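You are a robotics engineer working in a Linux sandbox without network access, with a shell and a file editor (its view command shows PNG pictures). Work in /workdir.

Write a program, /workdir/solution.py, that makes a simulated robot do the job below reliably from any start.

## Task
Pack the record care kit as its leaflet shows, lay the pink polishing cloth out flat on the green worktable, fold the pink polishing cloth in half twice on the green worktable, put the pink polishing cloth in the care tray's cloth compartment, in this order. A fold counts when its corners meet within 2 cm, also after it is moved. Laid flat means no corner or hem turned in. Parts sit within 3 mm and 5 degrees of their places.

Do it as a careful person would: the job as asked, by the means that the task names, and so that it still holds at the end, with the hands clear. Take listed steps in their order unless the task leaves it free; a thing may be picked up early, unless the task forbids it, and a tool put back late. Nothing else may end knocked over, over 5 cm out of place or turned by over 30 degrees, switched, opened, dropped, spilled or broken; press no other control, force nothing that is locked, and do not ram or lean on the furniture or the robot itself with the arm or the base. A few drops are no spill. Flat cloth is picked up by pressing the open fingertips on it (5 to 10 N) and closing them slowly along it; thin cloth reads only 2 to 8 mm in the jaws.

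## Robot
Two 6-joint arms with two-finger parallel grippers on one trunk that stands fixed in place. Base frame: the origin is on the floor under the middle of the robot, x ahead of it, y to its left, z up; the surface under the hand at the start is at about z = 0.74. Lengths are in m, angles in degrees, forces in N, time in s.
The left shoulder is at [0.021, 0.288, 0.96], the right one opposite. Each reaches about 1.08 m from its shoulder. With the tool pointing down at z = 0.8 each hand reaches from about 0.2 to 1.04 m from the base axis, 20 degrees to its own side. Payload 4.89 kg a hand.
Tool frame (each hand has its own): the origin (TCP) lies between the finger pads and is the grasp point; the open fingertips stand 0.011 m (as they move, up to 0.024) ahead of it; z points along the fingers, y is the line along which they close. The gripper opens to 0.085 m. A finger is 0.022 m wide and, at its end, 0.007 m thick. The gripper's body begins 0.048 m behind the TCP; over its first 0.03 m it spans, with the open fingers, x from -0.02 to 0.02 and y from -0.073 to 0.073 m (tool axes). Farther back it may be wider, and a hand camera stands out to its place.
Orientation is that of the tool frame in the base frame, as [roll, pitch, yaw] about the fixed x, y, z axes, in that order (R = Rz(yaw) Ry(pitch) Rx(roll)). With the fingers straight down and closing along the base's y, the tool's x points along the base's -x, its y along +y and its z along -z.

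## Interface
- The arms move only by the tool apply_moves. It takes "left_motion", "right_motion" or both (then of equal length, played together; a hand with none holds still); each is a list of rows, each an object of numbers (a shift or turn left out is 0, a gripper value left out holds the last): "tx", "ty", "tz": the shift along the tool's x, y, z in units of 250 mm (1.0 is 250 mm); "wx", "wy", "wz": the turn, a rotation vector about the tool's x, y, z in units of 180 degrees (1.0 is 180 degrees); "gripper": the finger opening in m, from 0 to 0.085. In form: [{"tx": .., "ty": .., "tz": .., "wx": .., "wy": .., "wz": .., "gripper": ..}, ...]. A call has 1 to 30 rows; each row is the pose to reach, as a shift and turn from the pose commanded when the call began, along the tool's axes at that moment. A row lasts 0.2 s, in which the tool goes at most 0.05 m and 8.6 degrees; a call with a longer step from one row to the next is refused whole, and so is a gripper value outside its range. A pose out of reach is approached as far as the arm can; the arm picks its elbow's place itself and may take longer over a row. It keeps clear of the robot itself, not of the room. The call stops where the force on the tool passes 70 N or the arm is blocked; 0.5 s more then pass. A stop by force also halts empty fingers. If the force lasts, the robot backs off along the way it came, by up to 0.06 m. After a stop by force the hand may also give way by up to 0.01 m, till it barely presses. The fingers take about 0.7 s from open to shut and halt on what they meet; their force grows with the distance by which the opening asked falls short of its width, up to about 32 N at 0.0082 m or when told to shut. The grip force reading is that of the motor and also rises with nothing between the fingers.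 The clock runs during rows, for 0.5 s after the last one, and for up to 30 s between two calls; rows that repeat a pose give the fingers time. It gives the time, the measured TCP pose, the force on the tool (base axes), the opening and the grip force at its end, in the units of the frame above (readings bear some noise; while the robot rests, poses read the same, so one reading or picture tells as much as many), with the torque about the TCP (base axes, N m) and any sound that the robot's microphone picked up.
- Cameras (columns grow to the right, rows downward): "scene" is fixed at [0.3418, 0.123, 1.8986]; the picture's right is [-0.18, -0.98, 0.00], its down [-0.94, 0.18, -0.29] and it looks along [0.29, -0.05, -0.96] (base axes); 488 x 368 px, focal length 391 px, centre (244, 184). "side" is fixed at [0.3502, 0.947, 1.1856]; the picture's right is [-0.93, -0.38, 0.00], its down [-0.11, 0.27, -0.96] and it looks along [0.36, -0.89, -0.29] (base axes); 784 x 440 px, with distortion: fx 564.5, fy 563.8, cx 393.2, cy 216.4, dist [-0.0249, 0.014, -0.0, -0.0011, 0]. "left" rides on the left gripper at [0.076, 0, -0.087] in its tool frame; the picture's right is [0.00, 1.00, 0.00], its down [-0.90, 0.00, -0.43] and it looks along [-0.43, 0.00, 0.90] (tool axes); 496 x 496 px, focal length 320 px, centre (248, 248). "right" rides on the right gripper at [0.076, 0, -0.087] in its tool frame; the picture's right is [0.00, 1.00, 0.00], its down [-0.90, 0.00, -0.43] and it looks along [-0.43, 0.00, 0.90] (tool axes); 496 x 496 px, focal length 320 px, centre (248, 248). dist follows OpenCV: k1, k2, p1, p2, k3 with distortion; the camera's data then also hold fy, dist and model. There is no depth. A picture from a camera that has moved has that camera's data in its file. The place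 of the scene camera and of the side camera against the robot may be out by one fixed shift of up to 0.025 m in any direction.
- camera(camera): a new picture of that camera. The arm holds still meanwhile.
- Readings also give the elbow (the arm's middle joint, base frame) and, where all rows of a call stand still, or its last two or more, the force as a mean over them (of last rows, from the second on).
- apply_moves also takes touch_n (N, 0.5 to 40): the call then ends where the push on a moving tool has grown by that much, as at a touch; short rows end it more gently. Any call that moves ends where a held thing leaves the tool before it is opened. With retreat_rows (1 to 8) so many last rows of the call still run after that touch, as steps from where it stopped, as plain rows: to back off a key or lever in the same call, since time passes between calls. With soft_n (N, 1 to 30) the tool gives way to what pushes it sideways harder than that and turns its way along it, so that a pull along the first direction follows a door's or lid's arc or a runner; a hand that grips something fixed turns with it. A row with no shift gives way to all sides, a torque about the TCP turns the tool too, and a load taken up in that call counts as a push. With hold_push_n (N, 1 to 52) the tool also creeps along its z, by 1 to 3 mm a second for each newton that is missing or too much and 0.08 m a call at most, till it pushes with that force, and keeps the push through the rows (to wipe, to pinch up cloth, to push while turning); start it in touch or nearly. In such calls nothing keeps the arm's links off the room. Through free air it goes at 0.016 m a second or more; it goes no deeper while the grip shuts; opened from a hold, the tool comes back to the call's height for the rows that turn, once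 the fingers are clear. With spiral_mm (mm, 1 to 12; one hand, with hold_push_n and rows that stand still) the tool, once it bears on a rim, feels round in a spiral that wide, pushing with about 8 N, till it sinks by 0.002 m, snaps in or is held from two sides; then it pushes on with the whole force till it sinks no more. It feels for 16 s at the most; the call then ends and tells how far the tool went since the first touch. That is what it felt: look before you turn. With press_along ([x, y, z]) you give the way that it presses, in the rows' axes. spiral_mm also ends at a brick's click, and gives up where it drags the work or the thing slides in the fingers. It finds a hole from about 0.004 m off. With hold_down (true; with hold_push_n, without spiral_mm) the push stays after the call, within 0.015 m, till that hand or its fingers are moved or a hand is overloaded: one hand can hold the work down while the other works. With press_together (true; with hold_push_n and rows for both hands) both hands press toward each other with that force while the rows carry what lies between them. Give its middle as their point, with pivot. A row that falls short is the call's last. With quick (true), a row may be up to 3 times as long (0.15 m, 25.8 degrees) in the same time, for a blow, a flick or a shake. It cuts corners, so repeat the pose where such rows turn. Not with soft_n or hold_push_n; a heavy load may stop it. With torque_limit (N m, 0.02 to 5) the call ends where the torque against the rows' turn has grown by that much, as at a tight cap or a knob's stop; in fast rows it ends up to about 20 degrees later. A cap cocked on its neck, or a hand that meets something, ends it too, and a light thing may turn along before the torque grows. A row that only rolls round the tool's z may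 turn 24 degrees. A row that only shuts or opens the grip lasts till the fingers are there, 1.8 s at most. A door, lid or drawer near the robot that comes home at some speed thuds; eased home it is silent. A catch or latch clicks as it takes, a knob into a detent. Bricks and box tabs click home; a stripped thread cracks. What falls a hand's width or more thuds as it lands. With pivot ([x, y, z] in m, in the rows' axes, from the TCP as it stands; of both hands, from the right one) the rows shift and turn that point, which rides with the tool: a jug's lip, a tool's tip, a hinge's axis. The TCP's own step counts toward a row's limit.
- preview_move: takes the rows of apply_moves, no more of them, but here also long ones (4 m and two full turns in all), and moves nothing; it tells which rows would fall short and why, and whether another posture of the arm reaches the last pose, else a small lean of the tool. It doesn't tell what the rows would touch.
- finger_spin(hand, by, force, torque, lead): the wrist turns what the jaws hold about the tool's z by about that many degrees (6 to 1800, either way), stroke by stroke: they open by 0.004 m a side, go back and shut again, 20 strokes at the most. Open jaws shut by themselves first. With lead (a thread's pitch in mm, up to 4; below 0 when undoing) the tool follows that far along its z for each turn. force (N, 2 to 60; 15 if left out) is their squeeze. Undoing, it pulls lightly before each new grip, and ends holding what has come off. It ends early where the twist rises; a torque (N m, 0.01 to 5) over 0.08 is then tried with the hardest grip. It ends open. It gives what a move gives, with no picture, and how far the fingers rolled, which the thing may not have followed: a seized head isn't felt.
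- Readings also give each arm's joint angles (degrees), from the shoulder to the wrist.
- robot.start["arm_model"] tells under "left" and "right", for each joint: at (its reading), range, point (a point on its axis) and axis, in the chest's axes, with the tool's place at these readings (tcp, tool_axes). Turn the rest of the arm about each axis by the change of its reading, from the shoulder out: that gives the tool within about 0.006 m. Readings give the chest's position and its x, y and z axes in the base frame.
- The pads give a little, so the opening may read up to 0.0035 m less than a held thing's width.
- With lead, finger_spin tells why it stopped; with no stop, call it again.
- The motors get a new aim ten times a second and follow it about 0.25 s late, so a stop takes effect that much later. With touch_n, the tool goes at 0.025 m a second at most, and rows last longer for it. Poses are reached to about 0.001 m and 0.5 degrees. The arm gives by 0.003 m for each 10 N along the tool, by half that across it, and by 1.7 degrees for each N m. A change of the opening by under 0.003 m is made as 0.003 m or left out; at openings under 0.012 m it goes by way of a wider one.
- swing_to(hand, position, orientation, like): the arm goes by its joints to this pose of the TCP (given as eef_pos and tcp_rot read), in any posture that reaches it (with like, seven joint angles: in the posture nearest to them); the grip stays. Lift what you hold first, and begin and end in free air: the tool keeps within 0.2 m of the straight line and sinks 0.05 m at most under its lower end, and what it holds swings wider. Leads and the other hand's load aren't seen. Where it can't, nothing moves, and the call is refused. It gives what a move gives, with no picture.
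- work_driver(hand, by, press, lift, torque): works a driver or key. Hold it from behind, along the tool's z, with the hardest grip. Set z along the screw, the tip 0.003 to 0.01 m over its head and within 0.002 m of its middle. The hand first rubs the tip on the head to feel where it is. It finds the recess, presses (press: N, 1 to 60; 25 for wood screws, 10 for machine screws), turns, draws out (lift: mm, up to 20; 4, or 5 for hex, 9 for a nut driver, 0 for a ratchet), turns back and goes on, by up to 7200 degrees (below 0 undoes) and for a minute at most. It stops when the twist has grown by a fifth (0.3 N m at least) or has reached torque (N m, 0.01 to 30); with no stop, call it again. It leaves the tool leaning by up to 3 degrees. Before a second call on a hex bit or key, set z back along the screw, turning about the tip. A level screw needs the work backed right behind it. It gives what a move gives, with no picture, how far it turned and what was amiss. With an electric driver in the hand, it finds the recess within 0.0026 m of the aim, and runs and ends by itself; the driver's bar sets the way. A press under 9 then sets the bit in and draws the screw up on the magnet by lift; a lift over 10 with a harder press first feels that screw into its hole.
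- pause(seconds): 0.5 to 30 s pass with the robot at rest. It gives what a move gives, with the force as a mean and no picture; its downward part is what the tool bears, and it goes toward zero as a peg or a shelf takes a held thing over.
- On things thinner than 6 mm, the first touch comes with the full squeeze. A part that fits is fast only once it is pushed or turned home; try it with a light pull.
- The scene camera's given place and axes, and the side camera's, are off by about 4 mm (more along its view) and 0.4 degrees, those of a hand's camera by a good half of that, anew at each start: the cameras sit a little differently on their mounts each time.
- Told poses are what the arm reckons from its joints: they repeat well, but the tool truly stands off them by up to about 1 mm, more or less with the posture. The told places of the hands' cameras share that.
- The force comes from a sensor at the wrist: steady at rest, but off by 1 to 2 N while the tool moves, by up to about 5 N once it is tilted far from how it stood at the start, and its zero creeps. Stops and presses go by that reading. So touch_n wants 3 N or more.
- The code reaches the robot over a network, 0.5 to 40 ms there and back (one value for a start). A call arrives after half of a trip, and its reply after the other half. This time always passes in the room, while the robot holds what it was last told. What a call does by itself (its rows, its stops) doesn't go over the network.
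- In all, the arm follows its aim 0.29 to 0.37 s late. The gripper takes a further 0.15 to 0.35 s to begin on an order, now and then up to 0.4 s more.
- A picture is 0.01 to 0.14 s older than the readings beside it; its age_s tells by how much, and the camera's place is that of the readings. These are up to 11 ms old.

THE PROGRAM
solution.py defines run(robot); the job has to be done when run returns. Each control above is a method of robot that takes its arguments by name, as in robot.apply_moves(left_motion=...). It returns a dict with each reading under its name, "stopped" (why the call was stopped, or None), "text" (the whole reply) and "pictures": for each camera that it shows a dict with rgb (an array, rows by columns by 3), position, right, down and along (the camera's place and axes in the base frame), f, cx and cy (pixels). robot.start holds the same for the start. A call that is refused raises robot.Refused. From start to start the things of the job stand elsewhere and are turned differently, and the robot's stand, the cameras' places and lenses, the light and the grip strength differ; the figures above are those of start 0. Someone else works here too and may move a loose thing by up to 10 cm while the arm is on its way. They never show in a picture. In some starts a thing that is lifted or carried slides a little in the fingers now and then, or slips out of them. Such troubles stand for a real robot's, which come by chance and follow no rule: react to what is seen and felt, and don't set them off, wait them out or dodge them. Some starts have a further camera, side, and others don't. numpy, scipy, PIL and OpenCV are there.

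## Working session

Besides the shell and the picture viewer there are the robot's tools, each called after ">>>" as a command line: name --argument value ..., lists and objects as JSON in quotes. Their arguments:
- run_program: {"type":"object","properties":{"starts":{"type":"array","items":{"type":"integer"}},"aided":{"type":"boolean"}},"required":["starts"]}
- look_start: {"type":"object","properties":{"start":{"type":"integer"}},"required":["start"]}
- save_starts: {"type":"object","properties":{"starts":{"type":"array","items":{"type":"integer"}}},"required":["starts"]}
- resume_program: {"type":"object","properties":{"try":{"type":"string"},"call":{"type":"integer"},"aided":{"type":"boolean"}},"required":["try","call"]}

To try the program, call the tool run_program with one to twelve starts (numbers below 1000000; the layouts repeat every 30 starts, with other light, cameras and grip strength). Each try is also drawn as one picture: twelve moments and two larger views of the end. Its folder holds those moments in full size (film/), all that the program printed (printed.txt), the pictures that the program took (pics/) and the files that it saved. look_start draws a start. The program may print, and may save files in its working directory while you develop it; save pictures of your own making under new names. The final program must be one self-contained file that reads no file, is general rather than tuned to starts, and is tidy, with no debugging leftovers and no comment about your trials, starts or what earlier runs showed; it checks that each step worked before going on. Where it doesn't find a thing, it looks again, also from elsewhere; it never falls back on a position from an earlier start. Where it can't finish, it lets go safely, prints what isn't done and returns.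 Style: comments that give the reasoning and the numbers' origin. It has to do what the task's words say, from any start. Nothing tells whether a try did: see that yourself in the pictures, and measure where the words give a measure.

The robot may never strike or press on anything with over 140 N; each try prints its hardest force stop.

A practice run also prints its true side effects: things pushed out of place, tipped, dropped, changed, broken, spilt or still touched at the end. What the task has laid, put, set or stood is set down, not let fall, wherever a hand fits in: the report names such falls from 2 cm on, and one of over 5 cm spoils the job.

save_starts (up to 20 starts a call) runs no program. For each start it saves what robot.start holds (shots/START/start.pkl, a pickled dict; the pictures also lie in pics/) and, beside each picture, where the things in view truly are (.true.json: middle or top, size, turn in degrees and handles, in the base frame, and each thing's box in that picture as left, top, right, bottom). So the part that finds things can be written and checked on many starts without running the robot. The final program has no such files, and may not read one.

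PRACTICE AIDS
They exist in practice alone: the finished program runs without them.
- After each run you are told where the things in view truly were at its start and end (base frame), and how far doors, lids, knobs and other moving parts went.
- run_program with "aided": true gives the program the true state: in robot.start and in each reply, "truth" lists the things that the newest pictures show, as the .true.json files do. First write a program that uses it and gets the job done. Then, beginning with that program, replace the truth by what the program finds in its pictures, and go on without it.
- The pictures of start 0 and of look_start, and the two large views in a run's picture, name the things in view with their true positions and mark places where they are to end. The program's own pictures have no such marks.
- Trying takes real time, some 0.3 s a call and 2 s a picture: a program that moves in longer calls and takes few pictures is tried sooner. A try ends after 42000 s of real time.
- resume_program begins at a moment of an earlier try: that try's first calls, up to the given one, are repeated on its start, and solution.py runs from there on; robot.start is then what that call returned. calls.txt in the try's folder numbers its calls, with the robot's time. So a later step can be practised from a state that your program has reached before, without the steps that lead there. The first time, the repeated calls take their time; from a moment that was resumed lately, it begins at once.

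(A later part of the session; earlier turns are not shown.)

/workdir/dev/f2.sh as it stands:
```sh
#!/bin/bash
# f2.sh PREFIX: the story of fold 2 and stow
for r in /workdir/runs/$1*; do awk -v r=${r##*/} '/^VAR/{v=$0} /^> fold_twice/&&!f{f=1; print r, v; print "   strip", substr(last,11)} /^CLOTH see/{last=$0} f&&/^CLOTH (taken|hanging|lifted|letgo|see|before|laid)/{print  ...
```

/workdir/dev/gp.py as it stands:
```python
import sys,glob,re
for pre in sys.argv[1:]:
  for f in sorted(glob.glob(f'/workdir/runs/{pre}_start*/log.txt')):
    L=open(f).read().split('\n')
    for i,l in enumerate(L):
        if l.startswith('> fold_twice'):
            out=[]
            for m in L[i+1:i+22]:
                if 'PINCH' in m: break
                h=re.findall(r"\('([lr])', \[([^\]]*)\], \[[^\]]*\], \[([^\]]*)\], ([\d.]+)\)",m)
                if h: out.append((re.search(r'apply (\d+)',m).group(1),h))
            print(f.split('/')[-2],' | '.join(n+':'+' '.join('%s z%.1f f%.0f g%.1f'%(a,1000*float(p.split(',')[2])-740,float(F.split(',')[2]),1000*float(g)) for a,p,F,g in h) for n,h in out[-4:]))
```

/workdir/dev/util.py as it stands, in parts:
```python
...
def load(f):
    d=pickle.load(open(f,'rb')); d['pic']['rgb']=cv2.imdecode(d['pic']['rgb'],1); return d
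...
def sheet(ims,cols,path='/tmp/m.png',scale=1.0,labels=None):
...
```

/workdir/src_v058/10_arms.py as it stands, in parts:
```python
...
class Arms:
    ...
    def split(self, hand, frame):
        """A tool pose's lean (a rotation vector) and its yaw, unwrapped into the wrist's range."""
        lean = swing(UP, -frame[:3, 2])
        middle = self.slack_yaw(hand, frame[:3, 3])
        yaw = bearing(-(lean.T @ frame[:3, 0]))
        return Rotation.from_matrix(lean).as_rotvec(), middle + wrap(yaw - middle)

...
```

>>> run_program --starts '[391,272,64,66,337,853,136,80,93,95,98,51]' --aided true

```text
start 391: the program ran to its end; ended at 267 s after 158 calls; force stops 0; side effects: none; picture: runs/059_start391/film.png
truly, at the start (base frame, m): record care tray middle [0.677, -0.2, 0.761], turned -90.0 degrees; blue cleaner bottle middle [0.556, 0.121, 0.788], turned 67.0 degrees; orange cleaner bottle middle [0.53, -0.385, 0.776], turned -93.0 degrees; yellow stylus brush middle [0.53, -0.082, 0.774], turned -90.0 degrees; silver record weight middle [0.446, -0.027, 0.768], turned 152.0 degrees; black stylus scale middle [0.465, -0.365, 0.76], turned -84.0 degrees; walnut record brush middle [0.461, -0.23, 0.765], turned -104.0 degrees; green bubble level middle [0.478, -0.118, 0.76], turned -64.0 degrees; brass spindle adapter middle [0.53, -0.31, 0.765], turned -88.0 degrees; red stylus box middle [0.53, -0.148, 0.762], turned -85.0 degrees; purple stylus gel pot middle [0.533, -0.232, 0.762], turned -95.0 degrees; pink polishing cloth middle [0.75, 0.341, 0.758], its own corners [[0.761, 0.466, 0.76], [0.75, 0.364, 0.741], [0.83, 0.269, 0.741], [0.659, 0.336, 0.741]], 32% lying open; green worktable top [0.72, -0.18, 0.74],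 turned -90.0 degrees; care tray's cloth compartment top [0.677, -0.079, 0.755], turned -90.0 degrees; beige work board middle [0.605, -0.2, 0.744], turned -90.0 degrees
truly, at the end (base frame, m): record care tray middle [0.677, -0.2, 0.761], turned -90.0 degrees; blue cleaner bottle middle [0.735, -0.254, 0.802], turned 80.0 degrees; orange cleaner bottle middle [0.53, -0.385, 0.776], turned -93.0 degrees; yellow stylus brush middle [0.53, -0.082, 0.774], turned -90.0 degrees; silver record weight middle [0.675, -0.264, 0.774], turned 154.0 degrees; black stylus scale middle [0.465, -0.365, 0.76], turned -84.0 degrees; walnut record brush middle [0.461, -0.23, 0.765], turned -104.0 degrees; green bubble level middle [0.478, -0.118, 0.76], turned -64.0 degrees; brass spindle adapter middle [0.53, -0.31, 0.765], turned -88.0 degrees; red stylus box middle [0.53, -0.148, 0.762], turned -85.0 degrees; purple stylus gel pot middle [0.533, -0.232, 0.762], turned -95.0 degrees; pink polishing cloth middle [0.667, -0.055, 0.763], its own corners [[0.745, -0.029, 0.76], [0.748, -0.028, 0.758], [0.651, 0.041, 0.752], [0.64, 0.042, 0.75]], 32% lying open; green worktable top [0.72, -0.18, 0.74], turned -90.0 degrees; care tray's cloth compartment top [0.677, -0.079, 0.755], turned -90.0 degrees; beige work board middle [0.605, -0.2, 0.744], turned -90.0 degrees

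start 272: the program ran to its end; ended at 222 s after 134 calls; force stops 0; side effects: none; picture: runs/059_start272/film.png
truly, at the start (base frame, m): record care tray middle [0.727, -0.15, 0.761], turned -90.0 degrees; blue cleaner bottle middle [0.641, 0.119, 0.788], turned 103.0 degrees; orange cleaner bottle middle [0.569, -0.325, 0.776], turned 73.0 degrees; yellow stylus brush middle [0.58, -0.032, 0.774], turned -90.0 degrees; silver record weight middle [0.499, 0.164, 0.759], turned -108.0 degrees; black stylus scale middle [0.515, -0.315, 0.76], turned -84.0 degrees; walnut record brush middle [0.515, -0.19, 0.765], turned -94.0 degrees; green bubble level middle [0.49, -0.017, 0.76], turned -22.0 degrees; brass spindle adapter middle [0.58, -0.26, 0.765], turned -88.0 degrees; red stylus box middle [0.597, -0.105, 0.762], turned -64.0 degrees; purple stylus gel pot middle [0.589, -0.175, 0.762], turned -104.0 degrees; pink polishing cloth middle [0.798, 0.383, 0.759], its own corners [[0.818, 0.485, 0.741], [0.821, 0.392, 0.741], [0.855, 0.278, 0.741], [0.72, 0.408, 0.741]], 30% lying open; green worktable top [0.77, -0.13, 0.74], turned -90.0 degrees; care tray's cloth compartment top [0.727, -0.029, 0.755], turned -90.0 degrees; beige work board middle [0.655, -0.15, 0.744], turned -90.0 degrees
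truly, at the end (base frame, m): record care tray middle [0.727, -0.15, 0.761], turned -90.0 degrees; blue cleaner bottle middle [0.785, -0.205, 0.802], turned 118.0 degrees; yellow stylus brush middle [0.58, -0.032, 0.774], turned -90.0 degrees; silver record weight middle [0.725, -0.215, 0.774], turned -112.0 degrees; black stylus scale middle [0.515, -0.315, 0.76], turned -84.0 degrees; walnut record brush middle [0.515, -0.19, 0.765], turned -94.0 degrees; green bubble level middle [0.49, -0.017, 0.76], turned -22.0 degrees; red stylus box middle [0.597, -0.105, 0.762], turned -64.0 degrees; purple stylus gel pot middle [0.589, -0.175, 0.762], turned -104.0 degrees; pink polishing cloth middle [0.693, 0.259, 0.744], its own corners [[0.788, 0.4, 0.759], [0.546, 0.347, 0.748], [0.614, 0.105, 0.747], [0.759, 0.179, 0.741]], 86% lying open; green worktable top [0.77, -0.13, 0.74], turned -90.0 degrees; care tray's cloth compartment top [0.727, -0.029, 0.755], turned -90.0 degrees

start 64: the program ran to its end; ended at 269 s after 159 calls; force stops 0; side effects: none; picture: runs/059_start64/film.png
truly, at the start (base frame, m): record care tray middle [0.577, -0.1, 0.761], turned -90.0 degrees; blue cleaner bottle middle [0.485, 0.237, 0.788], turned -55.0 degrees; orange cleaner bottle middle [0.413, -0.261, 0.776], turned 101.0 degrees; yellow stylus brush middle [0.451, 0.046, 0.774], turned -112.0 degrees; silver record weight middle [0.374, 0.078, 0.768], turned -70.0 degrees; black stylus scale middle [0.377, -0.341, 0.756], turned 30.0 degrees; walnut record brush middle [0.365, -0.14, 0.765], turned -94.0 degrees; green bubble level middle [0.363, 0.001, 0.76], turned 169.0 degrees; brass spindle adapter middle [0.43, -0.21, 0.765],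 turned -88.0 degrees; red stylus box middle [0.436, 0.002, 0.762], turned -5.0 degrees; purple stylus gel pot middle [0.433, -0.132, 0.762], turned -95.0 degrees; pink polishing cloth middle [0.644, 0.416, 0.759], its own corners [[0.619, 0.539, 0.753], [0.625, 0.436, 0.741], [0.741, 0.332, 0.741], [0.545, 0.4, 0.741]], 36% lying open; green worktable top [0.62, -0.08, 0.74], turned -90.0 degrees; care tray's cloth compartment top [0.577, 0.021, 0.755], turned -90.0 degrees; beige work board middle [0.505, -0.1, 0.744], turned -90.0 degrees
truly, at the end (base frame, m): record care tray middle [0.577, -0.1, 0.761], turned -90.0 degrees; blue cleaner bottle middle [0.635, -0.155, 0.802], turned -42.0 degrees; orange cleaner bottle middle [0.413, -0.261, 0.776], turned 101.0 degrees; yellow stylus brush middle [0.451, 0.046, 0.774], turned -112.0 degrees; silver record weight middle [0.575, -0.166, 0.774], turned -67.0 degrees; black stylus scale middle [0.377, -0.341, 0.756], turned 30.0 degrees; walnut record brush middle [0.365, -0.14, 0.765], turned -94.0 degrees; green bubble level middle [0.363, 0.001, 0.76], turned 169.0 degrees; brass spindle adapter middle [0.43, -0.21, 0.765], turned -88.0 degrees; red stylus box middle [0.436, 0.002, 0.762], turned -5.0 degrees; purple stylus gel pot middle [0.433, -0.132, 0.762], turned -95.0 degrees; pink polishing cloth middle [0.574, 0.026, 0.762], its own corners [[0.614, 0.103, 0.767], [0.627, 0.083, 0.762], [0.65, 0.071, 0.765], [0.64, 0.076, 0.756]], 28% lying open; green worktable top [0.62, -0.08, 0.74], turned -90.0 degrees; care tray's cloth compartment top [0.577, 0.021, 0.755], turned -90.0 degrees; beige work board middle [0.505, -0.1, 0.744], turned -90.0 degrees

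start 66: the program ran to its end; ended at 294 s after 178 calls; force stops 0; side effects: none; picture: runs/059_start66/film.png
truly, at the start (base frame, m): record care tray middle [0.527, -0.2, 0.761], turned -90.0 degrees; blue cleaner bottle middle [0.425, 0.088, 0.788], turned -117.0 degrees; orange cleaner bottle middle [0.399, -0.375, 0.776], turned 25.0 degrees; yellow stylus brush middle [0.393, -0.072, 0.774], turned 57.0 degrees; silver record weight middle [0.288, -0.02, 0.768], turned -77.0 degrees; black stylus scale middle [0.308, -0.431, 0.758], turned 145.0 degrees; walnut record brush middle [0.315, -0.24, 0.765], turned -94.0 degrees; green bubble level middle [0.319, -0.142, 0.76], turned -110.0 degrees; brass spindle adapter middle [0.38, -0.31, 0.765], turned -88.0 degrees; red stylus box middle [0.38, -0.148, 0.762], turned -85.0 degrees; purple stylus gel pot middle [0.383, -0.232, 0.762], turned -95.0 degrees; pink polishing cloth middle [0.646, 0.368, 0.757], its own corners [[0.666, 0.485, 0.741], [0.661, 0.384, 0.741], [0.722, 0.297, 0.741], [0.547, 0.36, 0.741]], 33% lying open; green worktable top [0.57, -0.18, 0.74], turned -90.0 degrees; care tray's cloth compartment top [0.527, -0.079, 0.755], turned -90.0 degrees; beige work board middle [0.455, -0.2, 0.744], turned -90.0 degrees; box leaflet middle [0.945, -0.63, 0.975], turned -90.0 degrees
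truly, at the end (base frame, m): record care tray middle [0.527, -0.2, 0.761], turned -90.0 degrees; blue cleaner bottle middle [0.585, -0.255, 0.802], turned -99.0 degrees; orange cleaner bottle middle [0.399, -0.375, 0.776], turned 25.0 degrees; yellow stylus brush middle [0.393, -0.072, 0.774], turned 57.0 degrees; silver record weight middle [0.526, -0.264, 0.774], turned -79.0 degrees; black stylus scale middle [0.308, -0.431, 0.758], turned 145.0 degrees; walnut record brush middle [0.315, -0.24, 0.765], turned -94.0 degrees; green bubble level middle [0.319, -0.142, 0.76], turned -110.0 degrees; brass spindle adapter middle [0.38, -0.31, 0.765], turned -88.0 degrees; red stylus box middle [0.38, -0.148, 0.762], turned -85.0 degrees; purple stylus gel pot middle [0.383, -0.232, 0.762], turned -95.0 degrees; pink polishing cloth middle [0.526, -0.073, 0.76], its own corners [[0.569, 0.001, 0.759], [0.579, -0.014, 0.762], [0.586, -0.011, 0.759], [0.582, -0.012, 0.757]], 27% lying open; green worktable top [0.57, -0.18, 0.74], turned -90.0 degrees; care tray's cloth compartment top [0.527, -0.079, 0.755], turned -90.0 degrees; beige work board middle [0.455, -0.2, 0.744], turned -90.0 degrees

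start 337: the program ran to its end; ended at 246 s after 149 calls; force stops 0; side effects: none; picture: runs/059_start337/film.png
truly, at the start (base frame, m): record care tray middle [0.677, -0.1, 0.761], turned -90.0 degrees; blue cleaner bottle middle [0.518, 0.159, 0.788], turned -105.0 degrees; orange cleaner bottle middle [0.525, -0.298, 0.776], turned -48.0 degrees; yellow stylus brush middle [0.53, 0.018, 0.774], turned -90.0 degrees; silver record weight middle [0.432, 0.099, 0.768], turned -173.0 degrees; black stylus scale middle [0.465, -0.265, 0.76], turned -84.0 degrees; walnut record brush middle [0.465, -0.14, 0.765], turned -94.0 degrees; green bubble level middle [0.421, -0.02, 0.757], turned 103.0 degrees; brass spindle adapter middle [0.538, -0.235, 0.765], turned -179.0 degrees; red stylus box middle [0.53, -0.048, 0.762], turned -85.0 degrees; purple stylus gel pot middle [0.528, -0.117, 0.762], turned 1.0 degrees; pink polishing cloth middle [0.834, 0.44, 0.758], its own corners [[0.802, 0.539, 0.741], [0.857, 0.484, 0.741], [0.927, 0.426, 0.741], [0.761, 0.377, 0.741]], 28% lying open; green worktable top [0.72, -0.08, 0.74], turned -90.0 degrees; care tray's cloth compartment top [0.677, 0.021, 0.755], turned -90.0 degrees; beige work board middle [0.605, -0.1, 0.744], turned -90.0 degrees
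truly, at the end (base frame, m): record care tray middle [0.677, -0.1, 0.761], turned -90.0 degrees; blue cleaner bottle middle [0.735, -0.155, 0.802], turned -89.0 degrees; orange cleaner bottle middle [0.525, -0.298, 0.776], turned -48.0 degrees; yellow stylus brush middle [0.53, 0.018, 0.774], turned -90.0 degrees; silver record weight middle [0.676, -0.165, 0.774], turned -176.0 degrees; black stylus scale middle [0.465, -0.265, 0.76], turned -84.0 degrees; walnut record brush middle [0.465, -0.14, 0.765], turned -94.0 degrees; green bubble level middle [0.421, -0.02, 0.757], turned 103.0 degrees; brass spindle adapter middle [0.538, -0.235, 0.765], turned -179.0 degrees; red stylus box middle [0.53, -0.048, 0.762], turned -85.0 degrees; purple stylus gel pot middle [0.528, -0.117, 0.762], turned 1.0 degrees; pink polishing cloth middle [0.612, 0.268, 0.755], its own corners [[0.55, 0.226, 0.741], [0.74, 0.315, 0.741], [0.596, 0.244, 0.753], [0.474, 0.2, 0.741]], 36% lying open; care tray's cloth compartment top [0.677, 0.021, 0.755], turned -90.0 degrees; beige work board middle [0.605, -0.1, 0.744], turned -90.0 degrees

start 853: the program ran to its end; ended at 185 s after 118 calls; force stops 0; side effects: none; picture: runs/059_start853/film.png
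truly, at the start (base frame, m): record care tray middle [0.627, -0.25, 0.761], turned -90.0 degrees; blue cleaner bottle middle [0.515, 0.022, 0.788], turned 137.0 degrees; orange cleaner bottle middle [0.491, -0.442, 0.776], turned -176.0 degrees; yellow stylus brush middle [0.48, -0.132, 0.774], turned -90.0 degrees; silver record weight middle [0.389, -0.107, 0.768], turned 171.0 degrees; black stylus scale middle [0.408, -0.485, 0.756], turned 180.0 degrees; walnut record brush middle [0.415, -0.29, 0.765], turned -94.0 degrees; green bubble level middle [0.392, -0.18, 0.76], turned 19.0 degrees; brass spindle adapter middle [0.48, -0.36, 0.765], turned -88.0 degrees; red stylus box middle [0.493, -0.195, 0.762], turned -111.0 degrees; purple stylus gel pot middle [0.487, -0.292, 0.762], turned 122.0 degrees; pink polishing cloth middle [0.679, 0.285, 0.757], its own corners [[0.685, 0.404, 0.741], [0.703, 0.303, 0.741], [0.764, 0.221, 0.741], [0.58, 0.271, 0.741]], 33% lying open; green worktable top [0.67, -0.23, 0.74], turned -90.0 degrees; care tray's cloth compartment top [0.627, -0.129, 0.755], turned -90.0 degrees; beige work board middle [0.555, -0.25, 0.744], turned -90.0 degrees
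truly, at the end (base frame, m): record care tray middle [0.627, -0.25, 0.761], turned -90.0 degrees; blue cleaner bottle middle [0.686, -0.305, 0.802], turned 155.0 degrees; orange cleaner bottle middle [0.491, -0.442, 0.776], turned -176.0 degrees; yellow stylus brush middle [0.48, -0.132, 0.774], turned -90.0 degrees; silver record weight middle [0.625, -0.314, 0.774], turned 164.0 degrees; black stylus scale middle [0.408, -0.485, 0.756], turned 180.0 degrees; walnut record brush middle [0.415, -0.29, 0.765], turned -94.0 degrees; green bubble level middle [0.392, -0.18, 0.76], turned 19.0 degrees; brass spindle adapter middle [0.48, -0.36, 0.765], turned -88.0 degrees; red stylus box middle [0.493, -0.195, 0.762], turned -111.0 degrees; purple stylus gel pot middle [0.487, -0.292, 0.762], turned 122.0 degrees; pink polishing cloth middle [0.571, 0.138, 0.747], its own corners [[0.602, 0.219, 0.742], [0.658, 0.164, 0.742], [0.658, 0.17, 0.741], [0.594, 0.22, 0.743]], 31% lying open; green worktable top [0.67, -0.23, 0.74], turned -90.0 degrees; care tray's cloth compartment top [0.627, -0.129, 0.755], turned -90.0 degrees; care kit leaflet middle [1.048, 0.201, 0.975], turned -91.0 degrees

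start 136: the program ran to its end; ended at 227 s after 150 calls; force stops 0; side effects: none; picture: runs/059_start136/film.png
truly, at the start (base frame, m): record care tray middle [0.727, -0.2, 0.761], turned -90.0 degrees; blue cleaner bottle middle [0.475, 0.09, 0.758], turned 4.0 degrees; orange cleaner bottle middle [0.58, -0.385, 0.776], turned -93.0 degrees; yellow stylus brush middle [0.58, -0.082, 0.774], turned -90.0 degrees; silver record weight middle [0.653, 0.104, 0.759], turned -23.0 degrees; black stylus scale middle [0.512, -0.399, 0.76], turned -34.0 degrees; walnut record brush middle [0.515, -0.24, 0.765], turned -94.0 degrees; green bubble level middle [0.536, -0.089, 0.76], turned 7.0 degrees; brass spindle adapter middle [0.58, -0.31, 0.765], turned -88.0 degrees; red stylus box middle [0.574, -0.174, 0.762], turned 171.0 degrees; purple stylus gel pot middle [0.583, -0.232, 0.762], turned -95.0 degrees; pink polishing cloth middle [0.898, 0.383, 0.759], its own corners [[0.852, 0.467, 0.741], [0.892, 0.392, 0.741], [0.991, 0.352, 0.742], [0.856, 0.367, 0.741]], 28% lying open; green worktable top [0.77, -0.18, 0.74], turned -90.0 degrees; care tray's cloth compartment top [0.727, -0.079, 0.755], turned -90.0 degrees; beige work board middle [0.655, -0.2, 0.744], turned -90.0 degrees
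truly, at the end (base frame, m): record care tray middle [0.727, -0.2, 0.761], turned -90.0 degrees; blue cleaner bottle middle [0.786, -0.255, 0.802], turned 99.0 degrees; orange cleaner bottle middle [0.58, -0.385, 0.776], turned -93.0 degrees; yellow stylus brush middle [0.58, -0.082, 0.774], turned -90.0 degrees; silver record weight middle [0.724, -0.265, 0.774], turned -14.0 degrees; black stylus scale middle [0.512, -0.399, 0.76], turned -34.0 degrees; walnut record brush middle [0.515, -0.24, 0.765], turned -94.0 degrees; green bubble level middle [0.536, -0.089, 0.76], turned 7.0 degrees; brass spindle adapter middle [0.58, -0.31, 0.765], turned -88.0 degrees; red stylus box middle [0.574, -0.174, 0.762], turned 171.0 degrees; purple stylus gel pot middle [0.583, -0.232, 0.762], turned -95.0 degrees; pink polishing cloth middle [0.687, 0.217, 0.744], its own corners [[0.581, 0.358, 0.741], [0.801, 0.328, 0.741], [0.795, 0.083, 0.741], [0.577, 0.125, 0.741]], 88% lying open; green worktable top [0.77, -0.18, 0.74], turned -90.0 degrees; care tray's cloth compartment top [0.727, -0.079, 0.755], turned -90.0 degrees

start 80: the program ran to its end; ended at 237 s after 146 calls; force stops 0; side effects: none; picture: runs/059_start80/film.png
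truly, at the start (base frame, m): record care tray middle [0.725, -0.209, 0.761], turned -91.0 degrees; blue cleaner bottle middle [0.6, 0.126, 0.788], turned 55.0 degrees; orange cleaner bottle middle [0.575, -0.392, 0.776], turned -94.0 degrees; yellow stylus brush middle [0.579, -0.089, 0.774], turned -91.0 degrees; silver record weight middle [0.489, -0.014, 0.768], turned -150.0 degrees; black stylus scale middle [0.51, -0.371, 0.76], turned -85.0 degrees; walnut record brush middle [0.512, -0.246, 0.765], turned -95.0 degrees; green bubble level middle [0.541, -0.084, 0.76], turned 0.0 degrees; brass spindle adapter middle [0.572, -0.33, 0.765], turned 54.0 degrees; red stylus box middle [0.578, -0.155, 0.762], turned -86.0 degrees; purple stylus gel pot middle [0.58, -0.239, 0.762], turned -96.0 degrees; pink polishing cloth middle [0.768, 0.384, 0.759], its own corners [[0.81, 0.499, 0.742], [0.799, 0.394, 0.741], [0.84, 0.309, 0.741], [0.671, 0.383, 0.741]], 31% lying open; green worktable top [0.77, -0.18, 0.74], turned -90.0 degrees; care tray's cloth compartment top [0.726, -0.088, 0.755], turned -91.0 degrees; beige work board middle [0.653, -0.208, 0.744], turned -91.0 degrees
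truly, at the end (base frame, m): record care tray middle [0.725, -0.209, 0.761], turned -91.0 degrees; blue cleaner bottle middle [0.782, -0.265, 0.802], turned 65.0 degrees; orange cleaner bottle middle [0.575, -0.392, 0.776], turned -94.0 degrees; yellow stylus brush middle [0.579, -0.089, 0.774], turned -91.0 degrees; silver record weight middle [0.721, -0.274, 0.774], turned -163.0 degrees; black stylus scale middle [0.51, -0.371, 0.76], turned -85.0 degrees; walnut record brush middle [0.512, -0.246, 0.765], turned -95.0 degrees; green bubble level middle [0.541, -0.084, 0.76], turned 0.0 degrees; brass spindle adapter middle [0.572, -0.33, 0.765], turned 54.0 degrees; red stylus box middle [0.578, -0.155, 0.762], turned -86.0 degrees; purple stylus gel pot middle [0.58, -0.239, 0.762], turned -96.0 degrees; pink polishing cloth middle [0.727, -0.085, 0.761], its own corners [[0.789, -0.023, 0.76], [0.792, -0.027, 0.758], [0.79, -0.03, 0.757], [0.782, -0.027, 0.756]], 24% lying open; green worktable top [0.77, -0.18, 0.74], turned -90.0 degrees; care tray's cloth compartment top [0.726, -0.088, 0.755], turned -91.0 degrees; beige work board middle [0.653, -0.208, 0.744], turned -91.0 degrees

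start 93: the program ran to its end; ended at 304 s after 179 calls; force stops 0; side effects: none; picture: runs/059_start93/film.png
truly, at the start (base frame, m): record care tray middle [0.677, -0.15, 0.761], turned -90.0 degrees; blue cleaner bottle middle [0.611, 0.141, 0.788], turned 48.0 degrees; orange cleaner bottle middle [0.53, -0.335, 0.776], turned -93.0 degrees; yellow stylus brush middle [0.53, -0.068, 0.774], turned -18.0 degrees; silver record weight middle [0.502, 0.06, 0.768], turned 12.0 degrees; black stylus scale middle [0.461, -0.389, 0.757], turned 47.0 degrees; walnut record brush middle [0.465, -0.19, 0.765], turned -94.0 degrees; green bubble level middle [0.489, -0.051, 0.76], turned -180.0 degrees; brass spindle adapter middle [0.529, -0.281, 0.765], turned -137.0 degrees; red stylus box middle [0.527, -0.126, 0.762], turned 167.0 degrees; purple stylus gel pot middle [0.533, -0.182, 0.762], turned -95.0 degrees; pink polishing cloth middle [0.74, 0.424, 0.757], its own corners [[0.738, 0.53, 0.741], [0.739, 0.445, 0.741], [0.821, 0.36, 0.741], [0.644, 0.418, 0.741]], 32% lying open; green worktable top [0.72, -0.13, 0.74], turned -90.0 degrees; care tray's cloth compartment top [0.677, -0.029, 0.755], turned -90.0 degrees; beige work board middle [0.605, -0.15, 0.744], turned -90.0 degrees
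truly, at the end (base frame, m): record care tray middle [0.678, -0.149, 0.761], turned -90.0 degrees; blue cleaner bottle middle [0.736, -0.205, 0.802], turned 73.0 degrees; orange cleaner bottle middle [0.53, -0.335, 0.776], turned -93.0 degrees; yellow stylus brush middle [0.53, -0.068, 0.774], turned -18.0 degrees; silver record weight middle [0.677, -0.214, 0.774], turned 7.0 degrees; black stylus scale middle [0.461, -0.39, 0.757], turned 47.0 degrees; walnut record brush middle [0.465, -0.19, 0.765], turned -94.0 degrees; green bubble level middle [0.489, -0.051, 0.76], turned -180.0 degrees; brass spindle adapter middle [0.529, -0.281, 0.765], turned -137.0 degrees; red stylus box middle [0.527, -0.126, 0.762], turned 167.0 degrees; purple stylus gel pot middle [0.533, -0.182, 0.762], turned -95.0 degrees; pink polishing cloth middle [0.673, -0.022, 0.761], its own corners [[0.729, 0.041, 0.765], [0.728, 0.04, 0.763], [0.747, 0.029, 0.759], [0.708, 0.054, 0.756]], 28% lying open; green worktable top [0.72, -0.13, 0.74], turned -90.0 degrees; care tray's cloth compartment top [0.679, -0.028, 0.755], turned -90.0 degrees; beige work board middle [0.605, -0.15, 0.744], turned -90.0 degrees

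start 95: the program ran to its end; ended at 218 s after 125 calls; force stops 0; side effects: none; picture: runs/059_start95/film.png
truly, at the start (base frame, m): record care tray middle [0.577, -0.15, 0.761], turned -90.0 degrees; blue cleaner bottle middle [0.45, 0.159, 0.788], turned -166.0 degrees; orange cleaner bottle middle [0.43, -0.335, 0.776], turned -93.0 degrees; yellow stylus brush middle [0.456, -0.012, 0.774], turned -178.0 degrees; silver record weight middle [0.316, -0.002, 0.765], turned 1.0 degrees; black stylus scale middle [0.356, -0.36, 0.76], turned -13.0 degrees; walnut record brush middle [0.365, -0.19, 0.765], turned -94.0 degrees; green bubble level middle [0.39, -0.098, 0.76], turned -35.0 degrees; brass spindle adapter middle [0.43, -0.26, 0.765], turned -88.0 degrees; red stylus box middle [0.448, -0.098, 0.762], turned -121.0 degrees; purple stylus gel pot middle [0.433, -0.182, 0.762], turned -95.0 degrees; pink polishing cloth middle [0.65, 0.363, 0.757], its own corners [[0.63, 0.474, 0.741], [0.673, 0.396, 0.741], [0.744, 0.309, 0.741], [0.552, 0.339, 0.741]], 32% lying open; green worktable top [0.62, -0.13, 0.74], turned -90.0 degrees; care tray's cloth compartment top [0.577, -0.029, 0.755], turned -90.0 degrees; beige work board middle [0.505, -0.15, 0.744], turned -90.0 degrees
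truly, at the end (base frame, m): record care tray middle [0.577, -0.15, 0.761], turned -90.0 degrees; blue cleaner bottle middle [0.635, -0.205, 0.802], turned -155.0 degrees; orange cleaner bottle middle [0.43, -0.335, 0.776], turned -93.0 degrees; yellow stylus brush middle [0.456, -0.012, 0.774], turned -178.0 degrees; silver record weight middle [0.575, -0.215, 0.774], turned 3.0 degrees; black stylus scale middle [0.356, -0.36, 0.76], turned -13.0 degrees; walnut record brush middle [0.365, -0.19, 0.765], turned -94.0 degrees; green bubble level middle [0.39, -0.098, 0.76], turned -35.0 degrees; brass spindle adapter middle [0.43, -0.26, 0.765], turned -88.0 degrees; red stylus box middle [0.448, -0.098, 0.762], turned -121.0 degrees; purple stylus gel pot middle [0.433, -0.182, 0.762], turned -95.0 degrees; pink polishing cloth middle [0.537, 0.244, 0.741], its own corners [[0.431, 0.368, 0.76], [0.672, 0.358, 0.751], [0.653, 0.11, 0.747], [0.399, 0.134, 0.744]], 99% lying open; green worktable top [0.62, -0.13, 0.74], turned -90.0 degrees; care tray's cloth compartment top [0.577, -0.029, 0.755], turned -90.0 degrees

start 98: the program ran to its end; ended at 264 s after 156 calls; force stops 0; side effects: none; picture: runs/059_start98/film.png
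truly, at the start (base frame, m): record care tray middle [0.577, -0.2, 0.761], turned -90.0 degrees; blue cleaner bottle middle [0.428, 0.098, 0.758], turned -180.0 degrees; orange cleaner bottle middle [0.43, -0.385, 0.776], turned -93.0 degrees; yellow stylus brush middle [0.43, -0.082, 0.774], turned -90.0 degrees; silver record weight middle [0.322, -0.013, 0.766], turned 14.0 degrees; black stylus scale middle [0.359, -0.428, 0.758], turned -156.0 degrees; walnut record brush middle [0.365, -0.24, 0.765], turned -94.0 degrees; green bubble level middle [0.32, -0.086, 0.756], turned -101.0 degrees; brass spindle adapter middle [0.43, -0.31, 0.765], turned -88.0 degrees; red stylus box middle [0.42, -0.128, 0.762], turned -131.0 degrees; purple stylus gel pot middle [0.433, -0.232, 0.762], turned -95.0 degrees; pink polishing cloth middle [0.675, 0.321, 0.756], its own corners [[0.704, 0.432, 0.742], [0.715, 0.345, 0.744], [0.736, 0.227, 0.741], [0.58, 0.339, 0.741]], 33% lying open; green worktable top [0.62, -0.18, 0.74], turned -90.0 degrees; care tray's cloth compartment top [0.577, -0.079, 0.755], turned -90.0 degrees; care kit leaflet middle [1.008, 0.258, 0.975], turned -90.0 degrees; box leaflet middle [0.995, -0.63, 0.975], turned -90.0 degrees
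truly, at the end (base frame, m): record care tray middle [0.577, -0.2, 0.761], turned -90.0 degrees; blue cleaner bottle middle [0.635, -0.255, 0.802], turned 73.0 degrees; orange cleaner bottle middle [0.43, -0.385, 0.776], turned -93.0 degrees; yellow stylus brush middle [0.43, -0.082, 0.774], turned -90.0 degrees; silver record weight middle [0.575, -0.265, 0.774], turned 8.0 degrees; black stylus scale middle [0.359, -0.428, 0.758], turned -156.0 degrees; walnut record brush middle [0.365, -0.24, 0.765], turned -94.0 degrees; green bubble level middle [0.32, -0.086, 0.756], turned -101.0 degrees; brass spindle adapter middle [0.43, -0.31, 0.765], turned -88.0 degrees; red stylus box middle [0.42, -0.128, 0.762], turned -131.0 degrees; purple stylus gel pot middle [0.433, -0.232, 0.762], turned -95.0 degrees; pink polishing cloth middle [0.561, 0.22, 0.742], its own corners [[0.445, 0.09, 0.741], [0.436, 0.337, 0.741], [0.675, 0.359, 0.744], [0.699, 0.103, 0.741]], 98% lying open; green worktable top [0.62, -0.18, 0.74], turned -90.0 degrees; care tray's cloth compartment top [0.577, -0.079, 0.755], turned -90.0 degrees

start 51: the program ran to its end; ended at 278 s after 172 calls; force stops 0; side effects: none; picture: runs/059_start51/film.png
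truly, at the start (base frame, m): record care tray middle [0.677, -0.15, 0.761], turned -90.0 degrees; blue cleaner bottle middle [0.475, 0.14, 0.758], turned -178.0 degrees; orange cleaner bottle middle [0.53, -0.335, 0.776], turned -93.0 degrees; yellow stylus brush middle [0.523, -0.01, 0.774], turned -2.0 degrees; silver record weight middle [0.601, 0.123, 0.759], turned 86.0 degrees; black stylus scale middle [0.465, -0.315, 0.76], turned -84.0 degrees; walnut record brush middle [0.465, -0.19, 0.765], turned -94.0 degrees; green bubble level middle [0.418, -0.024, 0.756], turned -60.0 degrees; brass spindle adapter middle [0.53, -0.26, 0.765], turned -88.0 degrees; red stylus box middle [0.53, -0.098, 0.762], turned -85.0 degrees; purple stylus gel pot middle [0.539, -0.174, 0.762], turned -9.0 degrees; pink polishing cloth middle [0.772, 0.362, 0.758], its own corners [[0.782, 0.467, 0.741], [0.788, 0.376, 0.741], [0.846, 0.293, 0.741], [0.676, 0.363, 0.741]], 31% lying open; green worktable top [0.72, -0.13, 0.74], turned -90.0 degrees; care tray's cloth compartment top [0.677, -0.029, 0.755], turned -90.0 degrees; beige work board middle [0.605, -0.15, 0.744], turned -90.0 degrees
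truly, at the end (base frame, m): record care tray middle [0.677, -0.15, 0.761], turned -90.0 degrees; blue cleaner bottle middle [0.735, -0.205, 0.802], turned -148.0 degrees; orange cleaner bottle middle [0.53, -0.335, 0.776], turned -93.0 degrees; yellow stylus brush middle [0.523, -0.01, 0.774], turned -2.0 degrees; silver record weight middle [0.675, -0.215, 0.774], turned 80.0 degrees; black stylus scale middle [0.465, -0.315, 0.76], turned -84.0 degrees; walnut record brush middle [0.465, -0.19, 0.765], turned -94.0 degrees; green bubble level middle [0.418, -0.024, 0.756], turned -60.0 degrees; brass spindle adapter middle [0.53, -0.26, 0.765], turned -88.0 degrees; red stylus box middle [0.53, -0.098, 0.762], turned -85.0 degrees; purple stylus gel pot middle [0.539, -0.174, 0.762], turned -9.0 degrees; pink polishing cloth middle [0.569, 0.243, 0.746], its own corners [[0.6, 0.322, 0.742], [0.655, 0.272, 0.751], [0.661, 0.268, 0.741], [0.594, 0.326, 0.744]], 31% lying open; green worktable top [0.72, -0.13, 0.74], turned -90.0 degrees; care tray's cloth compartment top [0.677, -0.029, 0.755], turned -90.0 degrees
```

```bash
cd /workdir && python dev/sl.py 059 | cut -c1-170; dev/f2.sh 059 | grep -v "hanging\|letgo" | cut -c1-150; python dev/gp.py 059 | cut -c1-190
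```

```text
059 391 g 50 3.5 | strip    1   -3    2    1 | gath   15   13   19   22 | hz    0  -14  -15   -8 hx    0   -4  -21  -26 | end    7    0   -8 lat   -8   -2    1 | err 18 0
/059 51 g 54 2.4 | strip    2   -1    2   -1 | gath   17   14   16   16 | hz    0  -26  -26  -10 hx    0  -18  -63  -29 | end   40   45   -5 lat  -62  -68    5 | err 89 0
/059 64 g 53 2.7 | strip   -0    2   -1   -1 | gath   17   17   13   16 | hz    0  -27  -27   -8 hx    0    3  -37  -41 | end   26   17   -3 lat  -24  -17    7 | err 44 0
/059 66 g 50 6.0 | strip   -2    0    1   -1 | gath   16   16   16   16 | hz    0  -10  -11   -7 hx    0   -4  -21  -21 | end    5    1   -7 lat    3    3    6 | err 12 0
/059 80 g 54 3.2 | strip   -1   -4    4    2 | gath   16   15   22   22 | hz    0   -2  -10  -10 hx    0   -4  -20  -20 | end    0   -1   -8 lat   -3   -7   -6 | err 11 0
059 853 g 50 2.3 | strip    1  -12    7    1 | gath   16   11   15   21 | hz    0  -20  -20    1 hx    0  -32  -45  -29 | end   40   42   -7 lat  -67  -62    3 | err 85 0
/059 93 g 53 3.8 | strip   -1   -5    4    2 | gath   32   31   16   19 | hz    0   -7  -40  -16 hx    0   -9  -15  -51 | end   -1   25  -10 lat   -2  -25   -8 | err 40 0
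059_start136 GIVEUP dev time
059_start272 GIVEUP dev time
059_start337 GIVEUP dev time
059_start391 VAR 0.05
   strip 689,295,3 686,291,1 440,226,2 440,227,3 top 13 d 5 254 1 258 x 258 254
    taken 674,292,3 673,290,1 458,232,2 461,232,4 top 30 d 3 223 4 221 x 224 220
      PINCH l 566,257 g50 -> 3.5; r 596,147 g50 -> 2.4;
    see 601,273,8 610,267,6 602,271,1 593,272,1 top 22 d 11 10 9 11 x 7 18
      OUT sides [128. 129. 126. 129.] span [131. 136.] area 0.262  Tru
    > stow 
    taken 592,278,7 601,276,6 593,280,1 583,280,1 top 46 d 9 10 10 11 x 6 19
      PINCH r 565,166 g50 -> 6.4;
    laid 739,91,4 741,93,2 634,168,1 626,163,1 top 86 d 3 131 9 134 x 130 135
      GAPS [677.  21.  60.] 2.0
    laid 746,-28,20 747,-26,18 651,42,11 640,42,9 top 51 d 3 118 11 128 x 118 127
      GAPS [ 678. -115.   22.] 2.0
    see 745,-29,20 748,-28,18 651,41,12 640,42,10 top 46 d 4 119 11 127 x 117 129
      OUT sides [203.  91. 147.  99.] span [158. 209.] area 0.332  Tru
    < put_away  -> False
059_start51 VAR 0.054
   strip 689,349,3 686,346,1 438,281,1 441,282,3 top 11 d 5 256 4 257 x 260 253
    taken 672,345,2 673,342,1 453,285,1 457,284,3 top 31 d 3 227 5 223 x 227 224
      PINCH l 564,312 g54 -> 2.4; r 595,202 g54 -> 4.5;
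    see 600,322,2 655,272,11 661,268,1 594,326,4 top 32 d 75 12 89 7 x 81 82
      OUT sides [145. 126. 122. 129.] span [155. 179.] area 0.300  Tru
059_start64 VAR 0.052
   strip 440,328,6 687,391,4 689,394,2 440,328,4 top 8 d 255 4 258 2 x 258 255
    taken 455,332,6 670,389,4 672,392,2 453,331,5 top 30 d 222 4 227 2 x 225 225
      PINCH l 564,357 g53 -> 2.7; r 595,249 g52 -> 4.7;
    see 595,370,1 600,364,4 631,347,13 621,352,1 top 34 d 8 36 16 32 x 44 24
      OUT sides [103. 156. 128. 130.] span [138. 155.] area 0.273  Tru
    > stow 
    taken 603,370,1 604,366,5 635,350,12 626,354,1 top 42 d 6 36 15 28 x 39 25
      PINCH r 569,265 g50 -> 3.5;
    laid 620,202,1 627,195,3 651,175,9 643,177,1 top 92 d 10 32 11 34 x 42 24
      GAPS [577. 120.  61.] 3.5
    laid 614,103,27 626,82,23 650,70,26 639,76,16 top 52 d 25 27 16 38 x 49 16
      GAPS [577. -16.  21.] 4.0
    see 614,103,27 627,83,22 650,71,25 640,76,16 top 46 d 24 26 14 39 x 48 16
      OUT sides [150. 131. 127. 116.] span [149. 149.] area 0.289  Tru
    < put_away  -> False
059_start66 VAR 0.05
   strip 441,224,2 687,284,5 688,288,1 439,222,1 top 8 d 253 6 258 3 x 255 256
    taken 457,227,2 672,279,5 673,284,1 455,225,1 top 27 d 221 6 226 3 x 223 224
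      PINCH l 565,251 g50 -> 6.0; r 595,142 g50 -> 4.0;
    see 595,262,3 603,258,8 607,262,5 603,261,3 top 16 d 10 6 5 8 x 12 6
      OUT sides [127. 133. 130. 129.] span [131. 135.] area 0.259  Tru
    > stow 
    taken 592,265,2 599,262,7 604,266,4 600,265,3 top 35 d 9 7 4 8 x 12 5
      PINCH r 566,158 g50 -> 6.4;
    laid 576,96,2 583,88,7 589,90,3 584,91,2 top 85 d 12 7 5 9 x 14 6
      GAPS [527.  21.  61.] 6.4
    laid 568,0,19 579,-16,23 586,-13,20 581,-13,17 top 44 d 20 8 6 18 x 22 7
      GAPS [ 528. -115.   21.] 6.4
    see 569,1,19 579,-14,22 586,-11,19 582,-12,17 top 36 d 18 8 5 18 x 21 6
      OUT sides [130. 139. 129. 127.] span [142. 144.] area 0.271  Tru
    < put_away  -> True
059_start80 VAR 0.054
   strip 730,290,3 728,286,1 480,221,4 481,224,5 top 14 d 5 256 3 258 x 259 255
    taken 714,286,3 713,284,1 500,232,3 502,232,4 top 36 d 3 219 2 219 x 221 217
      PINCH l 608,253 g54 -> 3.2; r 635,144 g54 -> 2.9;
    see 637,273,5 638,270,2 638,266,1 631,265,1 top 23 d 4 4 7 11 x 8 9
      OUT sides [130. 126. 125. 130.] span [133. 135.] area 0.259  Tru
    > stow 
    taken 636,274,5 637,271,2 638,267,1 630,266,1 top 43 d 4 4 8 11 x 8 9
      PINCH r 603,161 g50 -> 6.4;
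    laid 791,85,4 791,82,2 790,78,1 783,79,1 top 93 d 4 4 7 10 x 8 9
      GAPS [727.  12.  61.] 6.0
    laid 789,-24,20 791,-28,18 790,-32,17 781,-28,16 top 56 d 5 4 10 10 x 9 10
      GAPS [ 726. -124.   21.] 6.0
    see 789,-23,20 792,-27,18 790,-30,17 782,-27,16 top 50 d 5 4 9 9 x 8 10
      OUT sides [129. 134. 133. 139.] span [134. 140.] area 0.269  Tru
    < put_away  -> True
059_start853 VAR 0.05
   strip 691,249,4 679,243,2 436,181,1 442,183,3 top 11 d 14 251 7 258 x 264 244
    taken 676,245,4 668,240,2 451,182,1 462,188,2 top 33 d 10 225 13 221 x 234 212
      PINCH l 567,213 g50 -> 2.3; r 595,104 g50 -> 3.2;
    see 602,219,2 658,164,2 658,170,1 594,220,3 top 30 d 78 6 81 8 x 74 85
      OUT sides [146. 124. 125. 127.] span [152. 172.] area 0.298  Tru
059_start93 VAR 0.052
   strip 688,339,6 684,337,4 438,272,1 439,274,4 top 11 d 5 254 4 257 x 259 253
    taken 654,342,6 651,340,4 454,275,1 458,277,5 top 34 d 4 207 6 206 x 211 203
      PINCH l 566,303 g53 -> 3.8; r 595,194 g52 -> 2.8;
    see 586,324,9 585,322,7 617,306,6 578,314,1 top 19 d 3 36 40 15 x 36 12
      OUT sides [139. 127. 123. 125.] span [139. 150.] area 0.276  Tru
    > stow 
    taken 582,324,8 582,323,7 615,309,5 576,316,1 top 46 d 1 36 40 12 x 36 11
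      PINCH r 569,213 g50 -> 3.5;
    laid 726,150,6 724,149,5 744,133,3 708,149,1 top 96 d 2 26 39 19 x 25 16
      GAPS [681.  73.  61.] 3.5
    laid 729,37,25 727,36,23 747,25,18 708,51,16 top 56 d 3 23 47 27 x 23 25
      GAPS [679. -64.  21.] 3.5
    see 729,41,25 728,40,23 747,29,19 708,54,16 top 40 d 2 22 46 26 x 22 25
      OUT sides [120. 150. 129. 130.] span [144. 151.] area 0.284  Tru
    < put_away  -> True
059_start95 GIVEUP dev time
059_start98 GIVEUP dev time
059_start391 3:l z22.7 f15 g50.4 r z22.5 f14 g52.8 | 3:l z22.6 f17 g50.8 r z23.2 f17 g48.8 | 11:l z26.5 f9 g3.5 r z26.4 f18 g2.9 | 2:l z36.7 f-1 g3.5 r z36.1 f-1 g2.4
059_start51 3:l z22.0 f17 g55.5 r z21.3 f14 g56.7 | 3:l z21.9 f18 g55.5 r z21.5 f15 g56.1 | 11:l z26.6 f8 g7.2 r z26.2 f18 g4.5 | 2:l z36.4 f-0 g2.4 r z36.1 f0 g4.5
059_start64 3:l z22.4 f16 g53.2 r z21.9 f13 g53.2 | 3:l z22.4 f17 g53.2 r z21.9 f16 g53.2 | 11:l z26.2 f8 g2.7 r z25.9 f20 g5.3 | 2:l z35.8 f-1 g2.7 r z35.5 f-0 g4.7
059_start66 3:l z22.8 f17 g51.2 r z21.7 f12 g52.0 | 3:l z22.8 f18 g51.2 r z21.8 f16 g51.6 | 11:l z26.2 f32 g6.0 r z25.3 f20 g6.4 | 2:l z35.9 f-0 g6.0 r z34.7 f-0 g4.0
059_start80 3:l z22.5 f13 g55.3 r z21.9 f8 g55.3 | 3:l z22.3 f17 g56.0 r z21.6 f15 g56.0 | 11:l z26.6 f20 g3.6 r z25.9 f16 g6.4 | 2:l z36.0 f-0 g3.2 r z36.1 f-1 g2.9
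059_start853 3:l z22.9 f16 g51.3 r z22.8 f14 g51.3 | 3:l z22.8 f18 g51.6 r z22.7 f16 g51.3 | 11:l z26.2 f20 g6.4 r z26.2 f20 g3.2 | 2:l z36.0 f-1 g2.3 r z36.3 f0 g3.2
059_start93 3:l z22.7 f19 g52.2 r z24.2 f12 g43.7 | 3:l z22.7 f16 g52.2 r z22.4 f17 g53.2 | 11:l z26.6 f20 g3.8 r z26.2 f19 g2.8 | 2:l z36.1 f-1 g3.8 r z35.9 f0 g2.8
```

```bash
cd /workdir/dev && A=""; for s in 391 66 80 64 93; do n=$(grep "pic.*right stow" ../runs/059_start$s/log.txt | head -1 | sed 's/.*pic v0*\([0-9]*\).*/\1/'); A="$A 059_start$s:$n"; done; python - $A <<'E'
import sys; from util import *
ims=[];lab=[]
for a in sys.argv[1:]:
    run,n=a.split(':'); d=load(f'/workdir/runs/{run}/v{int(n):03d}.pkl'); im=d['pic']['rgb']
    c=cv2.resize(im[215:415,128:368],(360,300),interpolation=cv2.INTER_CUBIC); ims.append((255*(c/255.)**0.7).astype('u1')); lab.append(run)
for a in sys.argv[1:]:
    run,n=a.split(':'); fs=sorted(glob.glob(f'/workdir/runs/{run}/v*.pkl')); ds=[load(f) for f in fs[int(n):]]
    d=[d for d in ds if d['camera']=='right'][0]; p=d['pic']; t=d['all']['pink polishing cloth']; C=np.array(t['own_corners']); m=np.array(t.get('middle') or C.mean(0))
    P=m-p['position']; z=P@p['along']; x=p['cx']+p['f']*(P@p['right'])/z; y=p['cy']+p['f']*(P@p['down'])/z; s=300/(0.22*p['f']/z)
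    im=cv2.warpAffine(p['rgb'],np.array([[s,0,180-s*x],[0,s,150-s*y]]),(360,300),flags=cv2.INTER_CUBIC); ims.append(im); lab.append(run)
sheet(ims,5,labels=lab)
E
```

```text
(no output)
```

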